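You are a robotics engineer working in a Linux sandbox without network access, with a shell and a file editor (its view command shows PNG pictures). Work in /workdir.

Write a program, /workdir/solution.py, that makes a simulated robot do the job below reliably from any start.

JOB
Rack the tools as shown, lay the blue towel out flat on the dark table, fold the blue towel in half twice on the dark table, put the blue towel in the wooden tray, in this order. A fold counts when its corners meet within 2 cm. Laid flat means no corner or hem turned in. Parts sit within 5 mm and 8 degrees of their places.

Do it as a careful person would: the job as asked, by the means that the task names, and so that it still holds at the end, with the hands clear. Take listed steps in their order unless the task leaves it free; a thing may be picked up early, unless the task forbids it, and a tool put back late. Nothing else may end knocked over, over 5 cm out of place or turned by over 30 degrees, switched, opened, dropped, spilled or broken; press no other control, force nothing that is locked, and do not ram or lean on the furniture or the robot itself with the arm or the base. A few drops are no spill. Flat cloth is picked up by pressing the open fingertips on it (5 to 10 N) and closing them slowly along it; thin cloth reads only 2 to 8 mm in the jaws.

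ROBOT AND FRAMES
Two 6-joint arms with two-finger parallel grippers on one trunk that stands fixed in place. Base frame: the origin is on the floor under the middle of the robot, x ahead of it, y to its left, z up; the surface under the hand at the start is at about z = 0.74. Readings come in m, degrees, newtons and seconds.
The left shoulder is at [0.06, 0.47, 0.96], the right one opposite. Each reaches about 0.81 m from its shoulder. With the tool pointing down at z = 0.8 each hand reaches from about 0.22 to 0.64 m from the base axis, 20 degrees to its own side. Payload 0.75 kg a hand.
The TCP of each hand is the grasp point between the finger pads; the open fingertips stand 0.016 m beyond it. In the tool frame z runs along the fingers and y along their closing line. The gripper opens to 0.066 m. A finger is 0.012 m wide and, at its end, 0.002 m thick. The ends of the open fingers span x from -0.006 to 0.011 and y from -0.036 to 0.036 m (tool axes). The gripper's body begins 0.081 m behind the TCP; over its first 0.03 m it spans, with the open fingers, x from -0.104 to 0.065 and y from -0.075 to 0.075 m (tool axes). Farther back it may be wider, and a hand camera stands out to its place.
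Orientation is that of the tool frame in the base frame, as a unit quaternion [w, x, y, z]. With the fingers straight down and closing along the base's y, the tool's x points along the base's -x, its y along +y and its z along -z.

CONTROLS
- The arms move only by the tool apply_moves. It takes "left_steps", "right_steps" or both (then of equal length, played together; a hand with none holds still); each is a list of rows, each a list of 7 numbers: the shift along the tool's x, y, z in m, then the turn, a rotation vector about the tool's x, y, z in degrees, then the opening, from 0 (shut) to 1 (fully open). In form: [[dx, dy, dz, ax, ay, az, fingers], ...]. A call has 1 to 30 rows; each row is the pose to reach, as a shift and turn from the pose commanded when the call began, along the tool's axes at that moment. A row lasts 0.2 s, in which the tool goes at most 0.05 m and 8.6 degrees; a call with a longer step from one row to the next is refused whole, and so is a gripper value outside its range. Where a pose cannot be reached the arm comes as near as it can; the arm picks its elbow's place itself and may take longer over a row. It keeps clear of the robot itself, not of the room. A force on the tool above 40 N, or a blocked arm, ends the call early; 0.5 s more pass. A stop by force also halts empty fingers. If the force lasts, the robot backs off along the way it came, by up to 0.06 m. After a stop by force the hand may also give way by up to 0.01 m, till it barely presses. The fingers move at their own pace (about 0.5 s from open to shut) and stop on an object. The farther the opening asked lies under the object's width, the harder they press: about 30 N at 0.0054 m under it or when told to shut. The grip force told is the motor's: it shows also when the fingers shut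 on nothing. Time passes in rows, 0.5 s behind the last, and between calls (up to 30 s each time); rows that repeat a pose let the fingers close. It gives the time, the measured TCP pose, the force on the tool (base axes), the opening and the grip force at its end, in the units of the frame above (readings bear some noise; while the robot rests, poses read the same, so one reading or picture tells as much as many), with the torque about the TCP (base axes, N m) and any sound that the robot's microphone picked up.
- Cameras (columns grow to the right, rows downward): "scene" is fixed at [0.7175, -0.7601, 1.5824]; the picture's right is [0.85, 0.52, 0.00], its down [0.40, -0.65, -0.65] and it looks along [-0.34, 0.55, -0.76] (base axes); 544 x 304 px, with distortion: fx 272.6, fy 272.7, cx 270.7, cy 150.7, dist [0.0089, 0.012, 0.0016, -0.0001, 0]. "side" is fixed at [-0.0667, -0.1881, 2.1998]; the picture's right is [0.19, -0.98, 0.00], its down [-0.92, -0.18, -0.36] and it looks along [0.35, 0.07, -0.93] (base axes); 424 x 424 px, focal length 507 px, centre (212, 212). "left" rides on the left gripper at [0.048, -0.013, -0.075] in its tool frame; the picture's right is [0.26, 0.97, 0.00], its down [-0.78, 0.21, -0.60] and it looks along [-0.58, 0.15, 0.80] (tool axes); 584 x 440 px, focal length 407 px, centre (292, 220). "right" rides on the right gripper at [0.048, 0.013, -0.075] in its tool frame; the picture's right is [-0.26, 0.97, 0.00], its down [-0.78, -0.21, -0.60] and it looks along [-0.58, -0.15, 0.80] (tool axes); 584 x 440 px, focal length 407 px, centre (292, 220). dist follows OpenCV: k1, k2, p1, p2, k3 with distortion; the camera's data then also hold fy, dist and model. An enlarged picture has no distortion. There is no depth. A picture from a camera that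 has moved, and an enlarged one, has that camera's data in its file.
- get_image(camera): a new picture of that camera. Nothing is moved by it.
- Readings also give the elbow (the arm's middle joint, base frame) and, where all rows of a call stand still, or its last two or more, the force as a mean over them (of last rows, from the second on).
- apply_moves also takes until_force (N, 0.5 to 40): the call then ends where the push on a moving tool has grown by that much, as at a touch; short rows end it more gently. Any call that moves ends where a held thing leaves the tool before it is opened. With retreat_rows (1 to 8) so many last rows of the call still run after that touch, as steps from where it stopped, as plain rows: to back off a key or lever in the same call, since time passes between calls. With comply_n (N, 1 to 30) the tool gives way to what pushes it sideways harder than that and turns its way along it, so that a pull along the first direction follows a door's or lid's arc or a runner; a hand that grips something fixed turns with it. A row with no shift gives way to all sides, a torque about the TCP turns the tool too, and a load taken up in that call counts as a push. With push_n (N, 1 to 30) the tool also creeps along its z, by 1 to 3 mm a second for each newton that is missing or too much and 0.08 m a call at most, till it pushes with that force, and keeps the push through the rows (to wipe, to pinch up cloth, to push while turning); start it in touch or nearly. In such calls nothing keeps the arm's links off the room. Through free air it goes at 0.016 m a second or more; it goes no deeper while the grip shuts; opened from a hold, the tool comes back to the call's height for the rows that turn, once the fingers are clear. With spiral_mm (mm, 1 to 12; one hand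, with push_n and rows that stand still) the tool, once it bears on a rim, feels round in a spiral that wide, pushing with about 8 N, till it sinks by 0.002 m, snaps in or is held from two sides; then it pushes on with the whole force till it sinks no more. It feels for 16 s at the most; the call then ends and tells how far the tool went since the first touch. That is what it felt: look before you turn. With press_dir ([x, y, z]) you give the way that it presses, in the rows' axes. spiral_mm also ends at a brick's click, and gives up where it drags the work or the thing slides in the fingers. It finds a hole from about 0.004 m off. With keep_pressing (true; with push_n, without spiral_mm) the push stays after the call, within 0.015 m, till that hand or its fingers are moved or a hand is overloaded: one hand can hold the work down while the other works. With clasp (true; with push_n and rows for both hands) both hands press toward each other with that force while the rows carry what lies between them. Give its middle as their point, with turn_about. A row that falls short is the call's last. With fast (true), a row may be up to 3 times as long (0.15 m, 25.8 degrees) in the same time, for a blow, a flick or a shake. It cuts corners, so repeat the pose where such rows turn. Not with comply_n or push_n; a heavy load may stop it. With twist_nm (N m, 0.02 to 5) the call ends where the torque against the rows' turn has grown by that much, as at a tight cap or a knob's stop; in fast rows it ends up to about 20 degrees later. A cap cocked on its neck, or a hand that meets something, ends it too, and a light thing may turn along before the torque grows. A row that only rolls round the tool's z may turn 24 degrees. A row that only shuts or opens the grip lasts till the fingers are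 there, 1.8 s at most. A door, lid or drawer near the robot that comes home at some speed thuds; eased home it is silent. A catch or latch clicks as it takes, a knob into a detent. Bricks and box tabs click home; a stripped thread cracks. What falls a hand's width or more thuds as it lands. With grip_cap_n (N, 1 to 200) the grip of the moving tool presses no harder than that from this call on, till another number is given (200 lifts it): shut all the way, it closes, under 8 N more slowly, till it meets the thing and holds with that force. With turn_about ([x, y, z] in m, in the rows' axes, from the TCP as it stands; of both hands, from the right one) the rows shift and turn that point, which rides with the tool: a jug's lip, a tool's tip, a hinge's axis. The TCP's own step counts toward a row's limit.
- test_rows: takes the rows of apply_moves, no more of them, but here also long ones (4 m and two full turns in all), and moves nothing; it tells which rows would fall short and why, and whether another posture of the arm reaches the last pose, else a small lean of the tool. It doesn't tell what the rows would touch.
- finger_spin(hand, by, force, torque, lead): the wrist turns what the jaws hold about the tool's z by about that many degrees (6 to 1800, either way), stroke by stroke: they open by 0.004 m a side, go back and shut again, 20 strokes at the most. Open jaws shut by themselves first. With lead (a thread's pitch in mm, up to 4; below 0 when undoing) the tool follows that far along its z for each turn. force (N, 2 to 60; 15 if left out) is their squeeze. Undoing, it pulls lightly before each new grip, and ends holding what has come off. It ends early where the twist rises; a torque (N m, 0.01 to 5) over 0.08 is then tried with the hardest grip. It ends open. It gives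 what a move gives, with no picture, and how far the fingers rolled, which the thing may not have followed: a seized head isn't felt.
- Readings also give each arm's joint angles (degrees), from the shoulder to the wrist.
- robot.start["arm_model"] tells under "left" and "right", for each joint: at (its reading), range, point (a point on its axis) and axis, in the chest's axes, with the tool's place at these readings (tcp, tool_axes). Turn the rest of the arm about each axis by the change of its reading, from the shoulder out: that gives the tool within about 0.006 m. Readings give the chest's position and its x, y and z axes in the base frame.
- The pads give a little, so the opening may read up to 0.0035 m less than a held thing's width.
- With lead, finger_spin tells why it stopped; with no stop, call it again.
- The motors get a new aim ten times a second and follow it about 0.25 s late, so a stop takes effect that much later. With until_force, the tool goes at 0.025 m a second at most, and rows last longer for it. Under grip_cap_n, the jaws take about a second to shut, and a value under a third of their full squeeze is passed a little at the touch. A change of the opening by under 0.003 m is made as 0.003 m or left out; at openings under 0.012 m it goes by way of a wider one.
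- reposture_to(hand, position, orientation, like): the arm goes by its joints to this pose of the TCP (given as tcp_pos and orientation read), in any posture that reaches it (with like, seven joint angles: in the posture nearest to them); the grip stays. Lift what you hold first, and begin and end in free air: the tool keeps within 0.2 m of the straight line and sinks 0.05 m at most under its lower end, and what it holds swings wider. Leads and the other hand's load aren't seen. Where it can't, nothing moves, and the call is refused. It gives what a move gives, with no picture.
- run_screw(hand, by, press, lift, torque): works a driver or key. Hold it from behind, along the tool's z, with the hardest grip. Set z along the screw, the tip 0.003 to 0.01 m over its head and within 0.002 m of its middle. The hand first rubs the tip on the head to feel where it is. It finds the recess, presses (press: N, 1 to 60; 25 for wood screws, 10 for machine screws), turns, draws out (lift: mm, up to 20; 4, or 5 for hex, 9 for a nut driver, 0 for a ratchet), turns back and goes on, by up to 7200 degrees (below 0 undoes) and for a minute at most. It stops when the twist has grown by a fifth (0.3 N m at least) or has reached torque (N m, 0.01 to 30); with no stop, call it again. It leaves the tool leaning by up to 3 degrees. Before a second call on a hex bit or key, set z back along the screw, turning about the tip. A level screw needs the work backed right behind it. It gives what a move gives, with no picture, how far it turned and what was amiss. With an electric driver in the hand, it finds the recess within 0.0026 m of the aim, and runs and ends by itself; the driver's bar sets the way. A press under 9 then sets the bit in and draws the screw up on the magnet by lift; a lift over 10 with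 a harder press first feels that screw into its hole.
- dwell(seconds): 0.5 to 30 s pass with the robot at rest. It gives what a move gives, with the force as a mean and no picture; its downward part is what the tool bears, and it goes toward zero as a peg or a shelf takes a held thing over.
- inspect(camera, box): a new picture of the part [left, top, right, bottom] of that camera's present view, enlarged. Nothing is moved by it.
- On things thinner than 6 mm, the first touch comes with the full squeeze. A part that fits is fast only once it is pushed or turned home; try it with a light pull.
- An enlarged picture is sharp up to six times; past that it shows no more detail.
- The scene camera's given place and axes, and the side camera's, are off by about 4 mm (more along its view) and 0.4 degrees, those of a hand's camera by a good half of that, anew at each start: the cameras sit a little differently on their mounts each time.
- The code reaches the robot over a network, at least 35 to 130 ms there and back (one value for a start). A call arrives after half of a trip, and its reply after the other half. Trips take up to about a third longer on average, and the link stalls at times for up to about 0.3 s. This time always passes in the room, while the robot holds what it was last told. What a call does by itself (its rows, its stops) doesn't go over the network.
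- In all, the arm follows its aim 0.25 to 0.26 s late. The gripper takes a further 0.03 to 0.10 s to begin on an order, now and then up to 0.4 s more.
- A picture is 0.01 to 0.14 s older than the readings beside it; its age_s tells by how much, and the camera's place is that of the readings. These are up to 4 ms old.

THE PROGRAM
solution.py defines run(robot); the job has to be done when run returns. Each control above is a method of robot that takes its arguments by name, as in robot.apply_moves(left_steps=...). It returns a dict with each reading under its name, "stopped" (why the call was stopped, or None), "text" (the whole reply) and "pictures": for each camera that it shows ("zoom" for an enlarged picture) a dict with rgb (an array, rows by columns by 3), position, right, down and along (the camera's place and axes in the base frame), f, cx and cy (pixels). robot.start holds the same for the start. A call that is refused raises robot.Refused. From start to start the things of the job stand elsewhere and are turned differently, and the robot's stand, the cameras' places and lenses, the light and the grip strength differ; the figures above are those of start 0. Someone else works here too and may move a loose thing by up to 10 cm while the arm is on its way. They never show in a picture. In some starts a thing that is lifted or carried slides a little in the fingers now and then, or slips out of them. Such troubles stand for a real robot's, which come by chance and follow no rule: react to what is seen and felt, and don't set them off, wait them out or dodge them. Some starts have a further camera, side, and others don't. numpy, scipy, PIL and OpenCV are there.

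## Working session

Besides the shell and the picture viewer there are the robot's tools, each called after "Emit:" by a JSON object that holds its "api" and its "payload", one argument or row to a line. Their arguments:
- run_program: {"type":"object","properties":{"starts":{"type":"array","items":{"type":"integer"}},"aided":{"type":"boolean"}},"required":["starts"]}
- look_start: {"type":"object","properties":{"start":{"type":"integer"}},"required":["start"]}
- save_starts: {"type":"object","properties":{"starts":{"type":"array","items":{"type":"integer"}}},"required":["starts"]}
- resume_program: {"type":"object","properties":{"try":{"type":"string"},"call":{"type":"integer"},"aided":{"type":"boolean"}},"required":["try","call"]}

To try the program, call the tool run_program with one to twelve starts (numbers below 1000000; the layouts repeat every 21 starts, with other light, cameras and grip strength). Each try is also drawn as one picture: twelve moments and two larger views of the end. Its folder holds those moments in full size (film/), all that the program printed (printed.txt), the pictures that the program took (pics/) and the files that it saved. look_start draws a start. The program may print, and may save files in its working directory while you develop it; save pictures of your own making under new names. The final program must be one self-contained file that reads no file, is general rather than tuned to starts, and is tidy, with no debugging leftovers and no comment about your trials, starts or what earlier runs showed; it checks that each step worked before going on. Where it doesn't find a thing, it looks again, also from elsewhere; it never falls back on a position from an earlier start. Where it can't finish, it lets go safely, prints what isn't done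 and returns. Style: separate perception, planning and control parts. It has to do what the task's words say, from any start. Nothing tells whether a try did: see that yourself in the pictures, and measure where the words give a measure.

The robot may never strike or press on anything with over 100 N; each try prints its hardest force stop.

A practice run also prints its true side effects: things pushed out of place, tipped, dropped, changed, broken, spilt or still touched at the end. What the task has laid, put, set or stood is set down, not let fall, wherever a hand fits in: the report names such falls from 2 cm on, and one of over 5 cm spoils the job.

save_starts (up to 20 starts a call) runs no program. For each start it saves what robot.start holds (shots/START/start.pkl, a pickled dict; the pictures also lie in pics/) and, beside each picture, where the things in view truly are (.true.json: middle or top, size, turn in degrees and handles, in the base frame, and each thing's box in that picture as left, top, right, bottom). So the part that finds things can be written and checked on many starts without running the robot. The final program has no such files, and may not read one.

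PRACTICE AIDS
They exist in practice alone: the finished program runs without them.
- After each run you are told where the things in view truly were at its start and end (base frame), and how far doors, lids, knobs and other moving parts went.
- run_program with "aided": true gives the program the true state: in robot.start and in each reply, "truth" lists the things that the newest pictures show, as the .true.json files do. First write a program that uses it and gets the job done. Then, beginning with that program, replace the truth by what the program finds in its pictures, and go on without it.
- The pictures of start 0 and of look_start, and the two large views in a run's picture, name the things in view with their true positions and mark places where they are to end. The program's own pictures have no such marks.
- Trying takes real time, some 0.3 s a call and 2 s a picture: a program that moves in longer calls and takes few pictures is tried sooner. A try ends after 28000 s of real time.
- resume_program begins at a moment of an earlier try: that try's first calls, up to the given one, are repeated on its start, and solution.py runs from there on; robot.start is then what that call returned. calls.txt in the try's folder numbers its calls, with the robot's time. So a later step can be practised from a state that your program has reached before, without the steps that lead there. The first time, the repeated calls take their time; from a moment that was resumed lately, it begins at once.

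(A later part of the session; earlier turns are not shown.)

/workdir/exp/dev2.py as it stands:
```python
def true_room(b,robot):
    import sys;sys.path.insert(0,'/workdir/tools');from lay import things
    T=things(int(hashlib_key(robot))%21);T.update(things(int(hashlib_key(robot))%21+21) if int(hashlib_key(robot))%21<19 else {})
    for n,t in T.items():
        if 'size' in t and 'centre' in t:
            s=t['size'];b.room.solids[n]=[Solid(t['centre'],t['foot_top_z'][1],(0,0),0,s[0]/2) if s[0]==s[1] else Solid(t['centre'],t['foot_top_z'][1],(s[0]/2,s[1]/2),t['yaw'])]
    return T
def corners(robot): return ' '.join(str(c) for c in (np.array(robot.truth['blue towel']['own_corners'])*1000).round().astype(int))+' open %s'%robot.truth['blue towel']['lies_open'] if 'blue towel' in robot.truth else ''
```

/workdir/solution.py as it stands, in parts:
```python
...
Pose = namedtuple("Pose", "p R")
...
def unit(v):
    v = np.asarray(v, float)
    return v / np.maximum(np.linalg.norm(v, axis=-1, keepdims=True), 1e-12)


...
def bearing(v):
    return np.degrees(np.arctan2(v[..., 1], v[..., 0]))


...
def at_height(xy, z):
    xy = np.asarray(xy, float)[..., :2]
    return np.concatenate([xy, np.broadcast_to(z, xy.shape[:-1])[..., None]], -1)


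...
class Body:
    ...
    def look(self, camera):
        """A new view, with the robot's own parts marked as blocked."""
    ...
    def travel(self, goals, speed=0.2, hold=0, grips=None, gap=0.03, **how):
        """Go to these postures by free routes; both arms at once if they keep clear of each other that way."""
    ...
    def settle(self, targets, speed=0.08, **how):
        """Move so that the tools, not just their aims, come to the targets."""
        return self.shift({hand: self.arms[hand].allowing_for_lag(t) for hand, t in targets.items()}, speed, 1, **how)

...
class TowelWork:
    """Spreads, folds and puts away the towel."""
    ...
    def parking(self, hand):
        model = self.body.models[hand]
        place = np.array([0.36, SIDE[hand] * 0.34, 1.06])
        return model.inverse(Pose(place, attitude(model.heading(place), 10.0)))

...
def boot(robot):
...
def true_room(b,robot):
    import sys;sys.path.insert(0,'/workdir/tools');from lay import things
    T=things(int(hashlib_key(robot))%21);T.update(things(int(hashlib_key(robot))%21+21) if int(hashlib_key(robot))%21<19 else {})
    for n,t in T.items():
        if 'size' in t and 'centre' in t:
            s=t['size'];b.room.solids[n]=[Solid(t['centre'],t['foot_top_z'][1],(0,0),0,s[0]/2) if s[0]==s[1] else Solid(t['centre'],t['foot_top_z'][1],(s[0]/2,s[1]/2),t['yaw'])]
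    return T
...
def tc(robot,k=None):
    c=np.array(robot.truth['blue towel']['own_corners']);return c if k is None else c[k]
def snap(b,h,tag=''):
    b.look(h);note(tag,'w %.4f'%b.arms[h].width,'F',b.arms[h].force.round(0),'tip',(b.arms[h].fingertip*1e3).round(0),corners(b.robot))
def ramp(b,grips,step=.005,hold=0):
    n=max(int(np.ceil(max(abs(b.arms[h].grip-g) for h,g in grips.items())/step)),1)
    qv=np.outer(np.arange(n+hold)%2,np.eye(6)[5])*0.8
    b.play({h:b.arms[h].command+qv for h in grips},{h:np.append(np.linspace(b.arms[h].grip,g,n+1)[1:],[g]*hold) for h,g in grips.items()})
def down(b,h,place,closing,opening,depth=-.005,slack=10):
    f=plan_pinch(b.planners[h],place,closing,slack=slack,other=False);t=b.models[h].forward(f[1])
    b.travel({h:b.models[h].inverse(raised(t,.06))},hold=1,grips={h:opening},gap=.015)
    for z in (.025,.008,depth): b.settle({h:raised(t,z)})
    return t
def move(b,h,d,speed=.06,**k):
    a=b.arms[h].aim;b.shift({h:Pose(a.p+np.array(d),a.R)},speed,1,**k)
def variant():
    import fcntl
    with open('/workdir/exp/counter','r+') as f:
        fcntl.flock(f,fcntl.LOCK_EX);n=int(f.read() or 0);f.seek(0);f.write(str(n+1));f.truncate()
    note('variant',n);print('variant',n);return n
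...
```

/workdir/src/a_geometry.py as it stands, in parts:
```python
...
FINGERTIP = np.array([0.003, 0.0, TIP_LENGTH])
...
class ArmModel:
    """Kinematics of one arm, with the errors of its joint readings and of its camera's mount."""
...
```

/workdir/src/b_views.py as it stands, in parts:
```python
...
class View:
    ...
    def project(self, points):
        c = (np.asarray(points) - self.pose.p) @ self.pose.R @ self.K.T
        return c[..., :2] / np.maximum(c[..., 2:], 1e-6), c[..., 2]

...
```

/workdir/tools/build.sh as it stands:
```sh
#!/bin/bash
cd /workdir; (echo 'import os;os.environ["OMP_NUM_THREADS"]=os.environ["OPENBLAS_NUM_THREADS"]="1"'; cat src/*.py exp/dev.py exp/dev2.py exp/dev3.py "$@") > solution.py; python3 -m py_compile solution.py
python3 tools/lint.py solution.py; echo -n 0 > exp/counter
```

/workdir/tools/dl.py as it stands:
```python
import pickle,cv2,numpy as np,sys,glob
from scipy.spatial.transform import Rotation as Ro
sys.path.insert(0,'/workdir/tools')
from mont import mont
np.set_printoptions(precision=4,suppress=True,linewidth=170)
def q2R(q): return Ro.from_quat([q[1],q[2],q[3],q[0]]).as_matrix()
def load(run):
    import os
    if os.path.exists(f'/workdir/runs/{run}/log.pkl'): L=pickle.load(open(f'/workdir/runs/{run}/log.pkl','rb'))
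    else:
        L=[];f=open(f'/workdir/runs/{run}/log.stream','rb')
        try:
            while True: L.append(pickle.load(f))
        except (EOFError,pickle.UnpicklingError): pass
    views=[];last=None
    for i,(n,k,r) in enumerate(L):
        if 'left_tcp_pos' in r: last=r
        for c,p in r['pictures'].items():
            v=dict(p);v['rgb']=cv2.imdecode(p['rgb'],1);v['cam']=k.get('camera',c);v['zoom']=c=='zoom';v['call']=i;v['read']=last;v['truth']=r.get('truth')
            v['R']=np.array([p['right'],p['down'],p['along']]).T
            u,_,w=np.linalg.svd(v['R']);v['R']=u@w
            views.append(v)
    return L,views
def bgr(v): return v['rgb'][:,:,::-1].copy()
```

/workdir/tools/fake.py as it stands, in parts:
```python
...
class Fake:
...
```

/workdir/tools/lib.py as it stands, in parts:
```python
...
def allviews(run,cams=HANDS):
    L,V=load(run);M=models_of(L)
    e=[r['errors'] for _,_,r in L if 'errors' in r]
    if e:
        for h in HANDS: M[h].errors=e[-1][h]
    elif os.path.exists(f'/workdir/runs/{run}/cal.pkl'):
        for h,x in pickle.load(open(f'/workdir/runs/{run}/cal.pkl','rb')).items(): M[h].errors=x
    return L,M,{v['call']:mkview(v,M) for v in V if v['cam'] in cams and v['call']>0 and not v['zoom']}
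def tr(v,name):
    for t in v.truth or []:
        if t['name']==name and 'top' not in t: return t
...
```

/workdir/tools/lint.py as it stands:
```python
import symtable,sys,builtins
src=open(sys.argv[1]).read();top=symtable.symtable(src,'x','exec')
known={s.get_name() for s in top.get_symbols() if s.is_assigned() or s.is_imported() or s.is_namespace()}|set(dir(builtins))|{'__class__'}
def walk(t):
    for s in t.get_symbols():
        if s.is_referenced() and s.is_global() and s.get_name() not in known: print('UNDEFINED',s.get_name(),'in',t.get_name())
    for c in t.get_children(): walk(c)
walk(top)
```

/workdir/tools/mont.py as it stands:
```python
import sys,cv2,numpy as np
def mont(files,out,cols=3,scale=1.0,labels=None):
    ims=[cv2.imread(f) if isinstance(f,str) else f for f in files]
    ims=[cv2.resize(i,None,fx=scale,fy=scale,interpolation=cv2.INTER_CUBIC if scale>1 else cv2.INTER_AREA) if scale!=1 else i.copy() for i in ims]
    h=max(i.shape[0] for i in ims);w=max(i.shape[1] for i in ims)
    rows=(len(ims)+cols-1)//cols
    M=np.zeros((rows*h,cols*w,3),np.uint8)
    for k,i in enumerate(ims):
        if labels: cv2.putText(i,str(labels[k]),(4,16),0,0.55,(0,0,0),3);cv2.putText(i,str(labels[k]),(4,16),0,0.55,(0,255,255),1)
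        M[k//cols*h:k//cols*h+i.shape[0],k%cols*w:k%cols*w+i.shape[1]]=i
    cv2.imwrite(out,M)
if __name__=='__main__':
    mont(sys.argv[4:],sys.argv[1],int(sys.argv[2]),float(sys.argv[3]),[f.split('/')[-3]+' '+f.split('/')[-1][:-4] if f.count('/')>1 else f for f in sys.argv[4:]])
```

```bash
cd /workdir; cat runs/012_start5/o.txt | cut -c1-220
```

```text
[0 119s] variant 0
[2 120s] Traceback (most recent call last):
  File "solution.py", line 1193, in run
    try: main(SPY)
         ~~~~^^^^^
  File "solution.py", line 1245, in main
    t=down(b,h,c+inset*u,bearing(u),opening);snap(b,h,'pressed')
  File "solution.py", line 1229, in down
    f=plan_pinch(b.planners[h],place,closing,slack=slack,other=False);t=b.models[h].forward(f[1])
                                                                                            ~^^^
TypeError: 'NoneType' object is not subscriptable
```

```bash
cd /workdir; cat > tools/smoke.py <<'EOF'
import sys,os,pickle
n=int(sys.argv[1]);from fake import Fake
import numpy as np
d=f'/tmp/smoke_start{n}';os.makedirs(d,exist_ok=True);os.chdir(d)
g={'__name__':'sol'};exec(compile(open('/workdir/solution.py').read(),'solution.py','exec'),g)
if len(sys.argv)>2: g['variant']=lambda:int(sys.argv[2])
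g['tc']=lambda robot,k=None: np.array([[.404,.097,.741],[.578,.092,.741],[.566,-.186,.784],[.35,-.2,.741]])[slice(None) if k is None else k]
F=Fake(n);g['run'](F);print('sim time',F.t)
EOF
cat > exp/cl4.py <<'EOF'
def main(robot):
    b,_=boot(robot);T=true_room(b,robot);W=TowelWork(b,np.array(T['blue towel']['centre'][:2]));n=variant()
    b.travel({'right':W.parking('right')})
    h='left';down(b,h,np.array([.42,0.]),0,.04);snap(b,h,'pressed')
    move(b,h,[0,.03,0],.04);snap(b,h,'drag');move(b,h,[0,.04,0],.04);snap(b,h,'drag');move(b,h,[0,0,.08]);snap(b,h,'off')
    b.travel({'left':W.parking('left')});b.look('scene')
    h='right';u=unit([.68,.73])
    for inset,opening in [(.032,.04),(.015,.04)]:
        c=tc(robot,3)[:2]
        t=down(b,h,c+inset*u,bearing(u),opening,slack=30);snap(b,h,'pressed')
        ramp(b,{h:opening/2});snap(b,h,'half')
        ramp(b,{h:0},hold=3);snap(b,h,'shut')
        move(b,h,[0,0,.035]);snap(b,h,'up')
        move(b,h,[*(.04*u),.06]);snap(b,h,'up2')
        b.settle({h:Pose(t.p+at_height(-.015*u,.025),t.R)});snap(b,h,'out')
        b.settle({h:Pose(t.p+at_height(-.008*u,.006),t.R)});b.settle({h:Pose(t.p+at_height(-.006*u,-.004),t.R)});snap(b,h,'down')
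        ramp(b,{h:opening/2});snap(b,h,'half')
        ramp(b,{h:opening+.005},hold=1);snap(b,h,'open')
        move(b,h,[0,0,.05]);snap(b,h,'off')
EOF
tools/build.sh exp/cl4.py; python3 tools/smoke.py 5 0
```

```text
wall 0 cpu 0
sim time 61.099999999999994
```

Emit:
{"api": "resume_program", "payload": {
  "try": "009_start5",
  "call": 58,
  "aided": true
}}

```text
start 5: the program ran to its end; ended at 189 s after 64 calls; force stops 0; side effects: none; picture: runs/013_start5/film.png
truly, at the start (base frame, m): tool stand middle [0.597, 0.318, 0.766], turned -91.0 degrees; small shaker middle [0.485, 0.576, 0.789], turned 4.0 degrees; copper jigger middle [0.478, 0.213, 0.776], turned 84.0 degrees; walnut muddler middle [0.361, 0.4, 0.816], turned -65.0 degrees; short bar spoon middle [0.304, 0.413, 0.757], turned -87.0 degrees; strainer top middle [0.469, 0.411, 0.764], turned 60.0 degrees; shaker cap middle [0.407, 0.491, 0.751], turned 174.0 degrees; blue towel middle [0.644, -0.284, 0.76], its own corners [[0.679, -0.314, 0.741], [0.74, -0.245, 0.741], [0.662, -0.233, 0.786], [0.547, -0.405, 0.742]], 23% lying open; dark table top [0.63, 0.0, 0.74], turned -90.0 degrees; wooden tray top [0.386, -0.382, 0.746], turned -87.0 degrees; spoon rest middle [0.304, 0.418, 0.748], turned -87.0 degrees
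truly, at the end (base frame, m): tool stand middle [0.597, 0.318, 0.766], turned -91.0 degrees; small shaker middle [0.485, 0.576, 0.789], turned 4.0 degrees; copper jigger middle [0.478, 0.213, 0.776], turned 84.0 degrees; walnut muddler middle [0.361, 0.4, 0.816], turned -65.0 degrees; short bar spoon middle [0.304, 0.413, 0.757], turned -87.0 degrees; strainer top middle [0.469, 0.411, 0.764], turned 60.0 degrees; shaker cap middle [0.407, 0.491, 0.751], turned 174.0 degrees; blue towel middle [0.427, -0.037, 0.744], its own corners [[0.38, 0.121, 0.741], [0.55, 0.094, 0.741], [0.55, -0.215, 0.741], [0.291, -0.207, 0.741]], 86% lying open; dark table top [0.63, 0.0, 0.74], turned -90.0 degrees; wooden tray top [0.386, -0.382, 0.746], turned -87.0 degrees; wooden tray middle [0.386, -0.382, 0.755], turned -87.0 degrees; spoon rest middle [0.304, 0.418, 0.748], turned -87.0 degrees
variant 0
wall 131 cpu 1
```

```bash
cd /workdir; cat runs/013_start5/o.txt | sed -E 's/ +/ /g' | cut -c1-220; cat > tools/fin.py <<'EOF'
import sys
from lib import *
# crops round the fingertips: fin.py cols scale run[:calls] ...
cols=int(sys.argv[1]);sc=float(sys.argv[2]);ims=[];lab=[]
for a in sys.argv[3:]:
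    run,_,calls=a.partition(':');L,M,V=allviews(run);S=[]
    for c in (calls or '0-').split(','):
        if '-' in c: a,b=c.split('-');S+=range(int(a),int(b or 9999)+1)
        else: S.append(int(c))
    for c in S:
        if c not in V: continue
        v=V[c];im=v.rgb[:,:,::-1].copy();t=tr(v,'blue towel')
        for k,p in enumerate(t['own_corners'] if t else []):
            q,d=v.project(np.array(p))
            if d>0.01: cv2.circle(im,tuple(int(x) for x in q),4,(0,0,255),1)
        q,_=v.project(v.tool.p+v.tool.R@FINGERTIP);ang=15 if v.cam=='left' else -15
        A=cv2.getRotationMatrix2D(tuple(q),180-ang,1.);W,H=400,300;A[:,2]+=np.array([W/2,H*.55])-q
        ims.append(cv2.warpAffine(im,A,(W,H)));lab.append(f"{c} {v.cam[0]}")
mont(ims,'/workdir/view/a.png',cols,sc,lab)
EOF
python3 tools/fin.py 5 0.85 013_start5
```

```text
[0 119s] variant 0
[8 130s] pressed w 0.0396 F [ 0. 1. 10.] tip [421. -3. 741.] [404 97 741] [578 92 741] [ 566 -186 784] [ 350 -248 741] open 0.81
[10 132s] drag w 0.0396 F [ 4. -8. 8.] tip [415. 18. 741.] [408 98 741] [575 92 741] [ 602 -206 747] [ 338 -232 741] open 0.84
[12 134s] drag w 0.0396 F [ 4. -7. 9.] tip [414. 58. 742.] [417 119 741] [573 118 741] [ 585 -179 748] [ 321 -188 741] open 0.81
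[14 137s] off w 0.0396 F [-0. -1. -3.] tip [411. 72. 799.] [418 127 741] [572 126 741] [ 582 -171 747] [ 318 -178 741] open 0.81
[21 147s] pressed w 0.0403 F [-2. -1. 13.] tip [ 341. -153. 741.] [418 127 741] [572 126 741] [ 582 -171 747] [ 316 -179 741] open 0.81
[23 150s] half w 0.0194 F [ 0. -1. 11.] tip [ 342. -152. 741.] [416 130 741] [572 126 741] [ 582 -174 742] [ 324 -170 741] open 0.83
[25 152s] shut w 0.0028 F [-0. -2. 11.] tip [ 342. -152. 741.] [408 133 741] [570 124 741] [ 577 -181 741] [ 330 -163 741] open 0.83
[27 154s] up w 0.0026 F [ 1. 2. -4.] tip [ 336. -158. 760.] [399 132 741] [564 118 741] [ 570 -190 741] [ 330 -165 742] open 0.84
[29 156s] up2 w 0.0026 F [-2. -1. -2.] tip [ 362. -127. 820.] [398 132 741] [563 117 741] [ 569 -191 741] [ 356 -134 802] open 0.78
[31 158s] out w 0.0026 F [ 5. 4. -3.] tip [ 331. -165. 770.] [389 128 741] [557 109 741] [ 564 -199 741] [ 326 -173 752] open 0.84
[34 161s] down w 0.0026 F [-3. -5. 9.] tip [ 337. -157. 741.] [389 128 741] [557 109 741] [ 564 -198 741] [ 323 -174 741] open 0.82
[36 162s] half w 0.0197 F [ 0. -1. 8.] tip [ 339. -155. 741.] [389 128 741] [557 109 741] [ 564 -198 741] [ 320 -178 741] open 0.82
[38 164s] open w 0.0446 F [ 1. -0. 6.] tip [ 340. -153. 742.] [389 128 741] [557 109 741] [ 564 -198 741] [ 312 -186 741] open 0.83
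[40 166s] off w 0.0449 F [ 0. 0. -3.] tip [ 333. -160. 778.] [389 128 741] [557 109 741] [ 564 -198 741] [ 303 -192 741] open 0.84
[45 171s] pressed w 0.0395 F [-3. -4. 14.] tip [ 313. -181. 741.] [389 128 741] [557 109 741] [ 564 -198 741] [ 304 -192 741] open 0.84
[47 172s] half w 0.0178 F [1. 1. 8.] tip [ 315. -179. 741.] [389 128 741] [557 109 741] [ 564 -198 741] [ 310 -185 741] open 0.85
[49 174s] shut w 0.0028 F [-1. -2. 9.] tip [ 315. -178. 741.] [389 128 741] [557 109 741] [ 561 -200 741] [ 314 -180 741] open 0.86
[51 176s] up w 0.0025 F [ 2. 2. -3.] tip [ 311. -183. 763.] [384 125 741] [553 100 741] [ 555 -209 741] [ 310 -185 763] open 0.85
[53 179s] up2 w 0.0025 F [-1. -0. -3.] tip [ 336. -155. 819.] [384 125 741] [553 100 741] [ 555 -209 741] [ 335 -156 819] open 0.8
[55 181s] out w 0.0026 F [ 2. 4. -2.] tip [ 305. -190. 773.] [380 121 741] [550 94 741] [ 550 -215 741] [ 305 -192 772] open 0.86
[58 183s] down w 0.0025 F [-4. -5. 11.] tip [ 310. -184. 741.] [380 121 741] [550 94 741] [ 550 -215 741] [ 309 -186 741] open 0.85
[60 185s] half w 0.0196 F [-2. -3. 9.] tip [ 311. -183. 741.] [380 121 741] [550 94 741] [ 550 -215 741] [ 306 -192 741] open 0.84
[62 187s] open w 0.0450 F [-2. -2. 8.] tip [ 311. -183. 741.] [380 121 741] [550 94 741] [ 550 -215 741] [ 310 -185 741] open 0.83
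[64 189s] off w 0.0454 F [-0. 1. -4.] tip [ 306. -187. 778.] [380 121 741] [550 94 741] [ 550 -215 741] [ 291 -207 741] open 0.86
```

View /workdir/view/a.png

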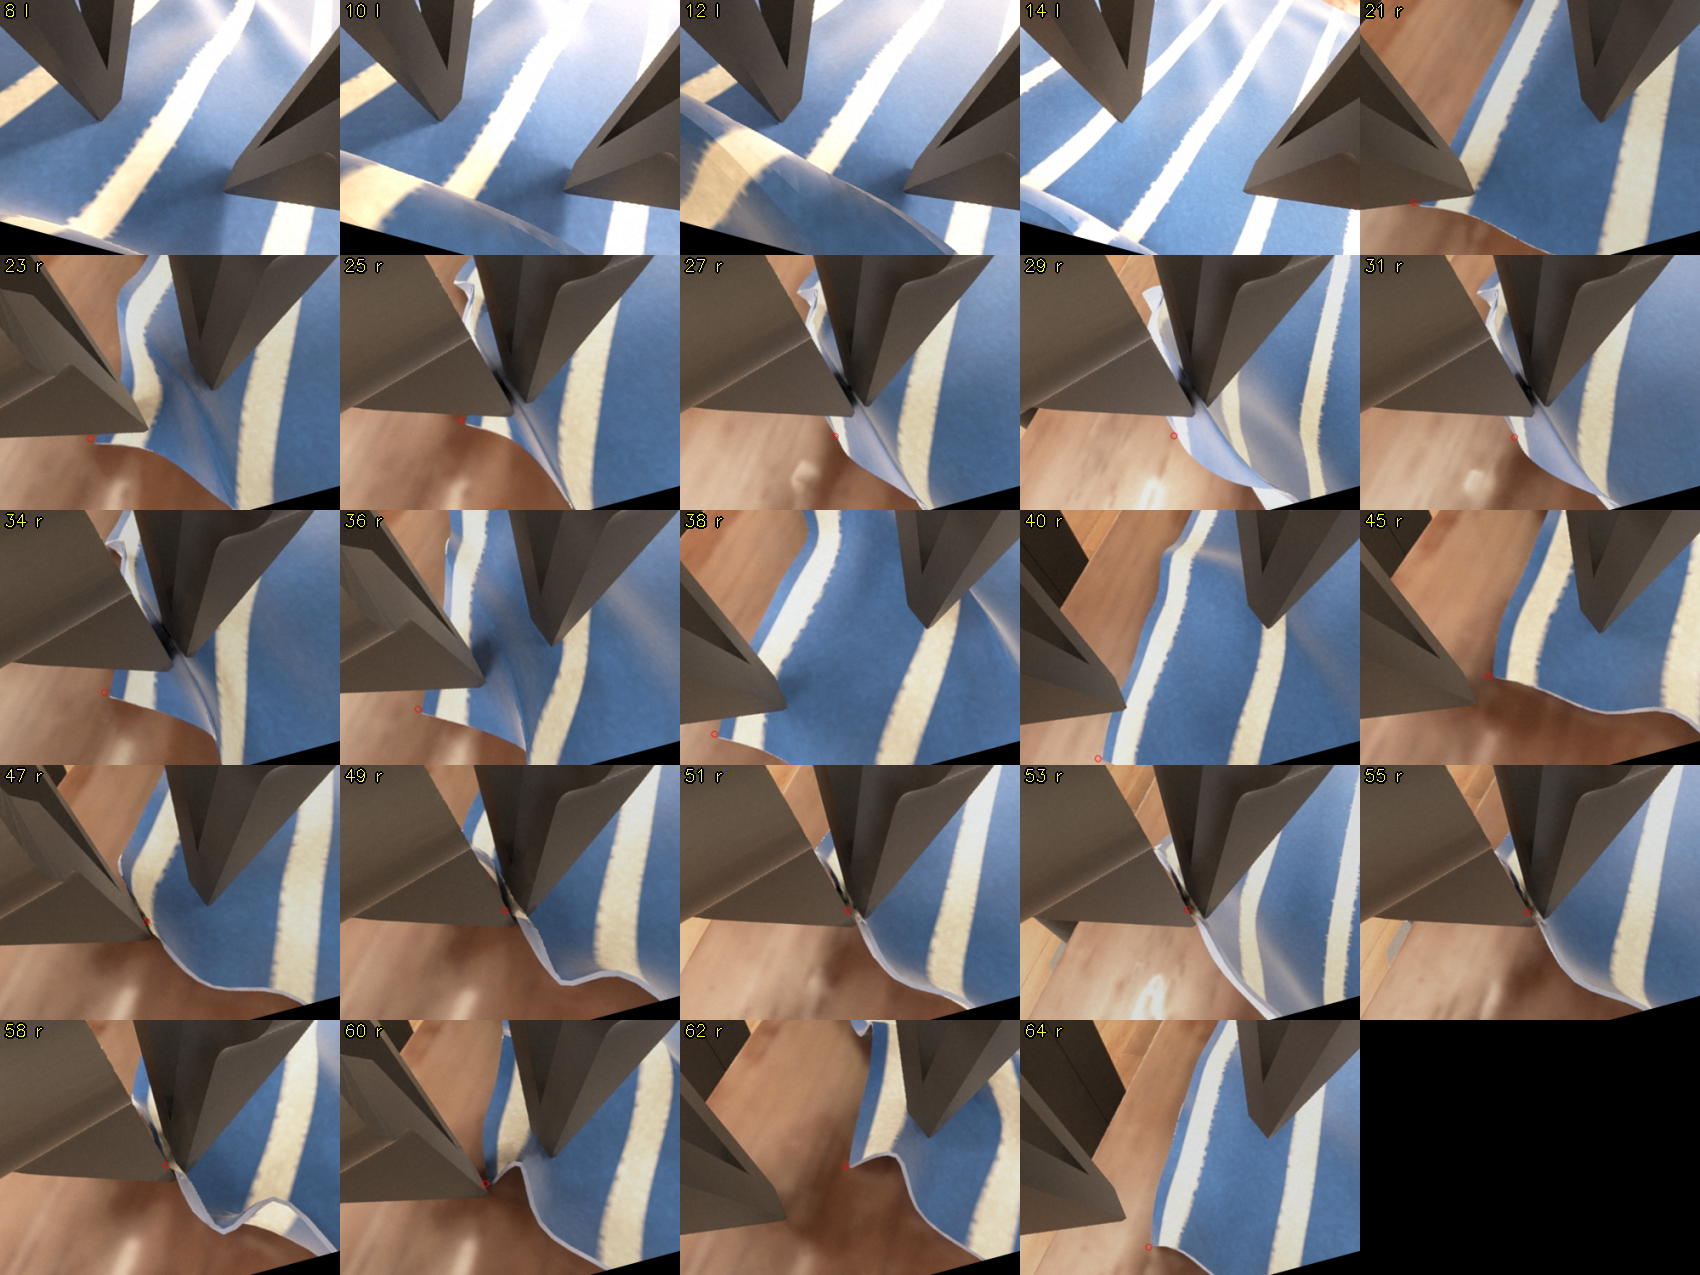

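```bash
cd /workdir; python3 - <<'EOF'
import sys;sys.path.insert(0,'tools')
from lib import *
s=pickle.load(open('shots/0/start.pkl','rb'));m=ArmModel('left',s);print(m.limits,m.upper,m.fore,m.wrist,m.shoulder)
EOF
cat tools/lay.py tools/laydraw.py; python3 tools/laydraw.py; ls -t view | head -3
```

```text
[[-175.  175.]
 [-104.   70.]
 [   2.  178.]
 [-175.  175.]
 [-105.  126.]
 [-175.  175.]] 0.3058774591237478 0.2999666814831274 0.1997288912501143 [0.06   0.4701 0.96  ]
import json,glob,numpy as np,cv2
from mont import mont
def things(s):
    T={}
    for f in glob.glob(f'/workdir/shots/{s}/pics/*.true.json'):
        d=json.load(open(f));d=d if isinstance(d,list) else d.get('things',d)
        for t in d: T[t['name']+('T' if 'top' in t else '')]=t
    return T
if __name__=='__main__':
  print(things(0))
from lay import *
S=300
def px(p): return (int((0.75-p[1])*S),int((0.95-p[0])*S))
ims=[]
for s in range(21):
    T=things(s+21) if s+21<40 else {};T.update(things(s));im=np.full((int(.75*S),int(1.5*S),3),255,np.uint8)
    for y in (.47,-.47):
        for r in (.6,.7): cv2.circle(im,px((.06,y)),int(r*S),(220,220,220),1)
    cv2.line(im,px((.26,1)),px((.26,-1)),(0,0,0))
    for n,t in T.items():
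        if n=='blue towel': cv2.polylines(im,[np.array([px(c) for c in t['corners']])],True,(255,0,0),2);continue
        if n=='wooden trayT': continue
        c=np.array(t.get('centre',t.get('top'))[:2]);a=np.radians(t['yaw']);u=np.array([np.cos(a),np.sin(a)]);v=np.array([-u[1],u[0]]);w,h=t['size'][:2]
        col={'tool stand':(0,140,255),'wooden tray':(0,100,160),'leaflet':(150,150,150),'spoon rest':(200,0,200),'short bar spoon':(200,150,200),'walnut muddler':(0,0,0),'copper jigger':(0,0,255),'small shaker':(0,160,0),'strainer top':(160,160,0),'shaker cap':(255,150,0)}.get(n,(0,0,0))
        if w==h: cv2.circle(im,px(c),int(w/2*S),col,-1)
        else: cv2.polylines(im,[np.array([px(c+i*w/2*u+j*h/2*v) for i,j in ((1,1),(1,-1),(-1,-1),(-1,1))])],True,col,2)
        if n=='tool stand': cv2.circle(im,px(c+.06*u),4,col,-1)
    cv2.rectangle(im,(0,0),(im.shape[1]-1,im.shape[0]-1),(0,0,0));ims.append(im)
mont(ims,'/workdir/view/a.png',4,1,list(range(21)))
a.png
b.png
```

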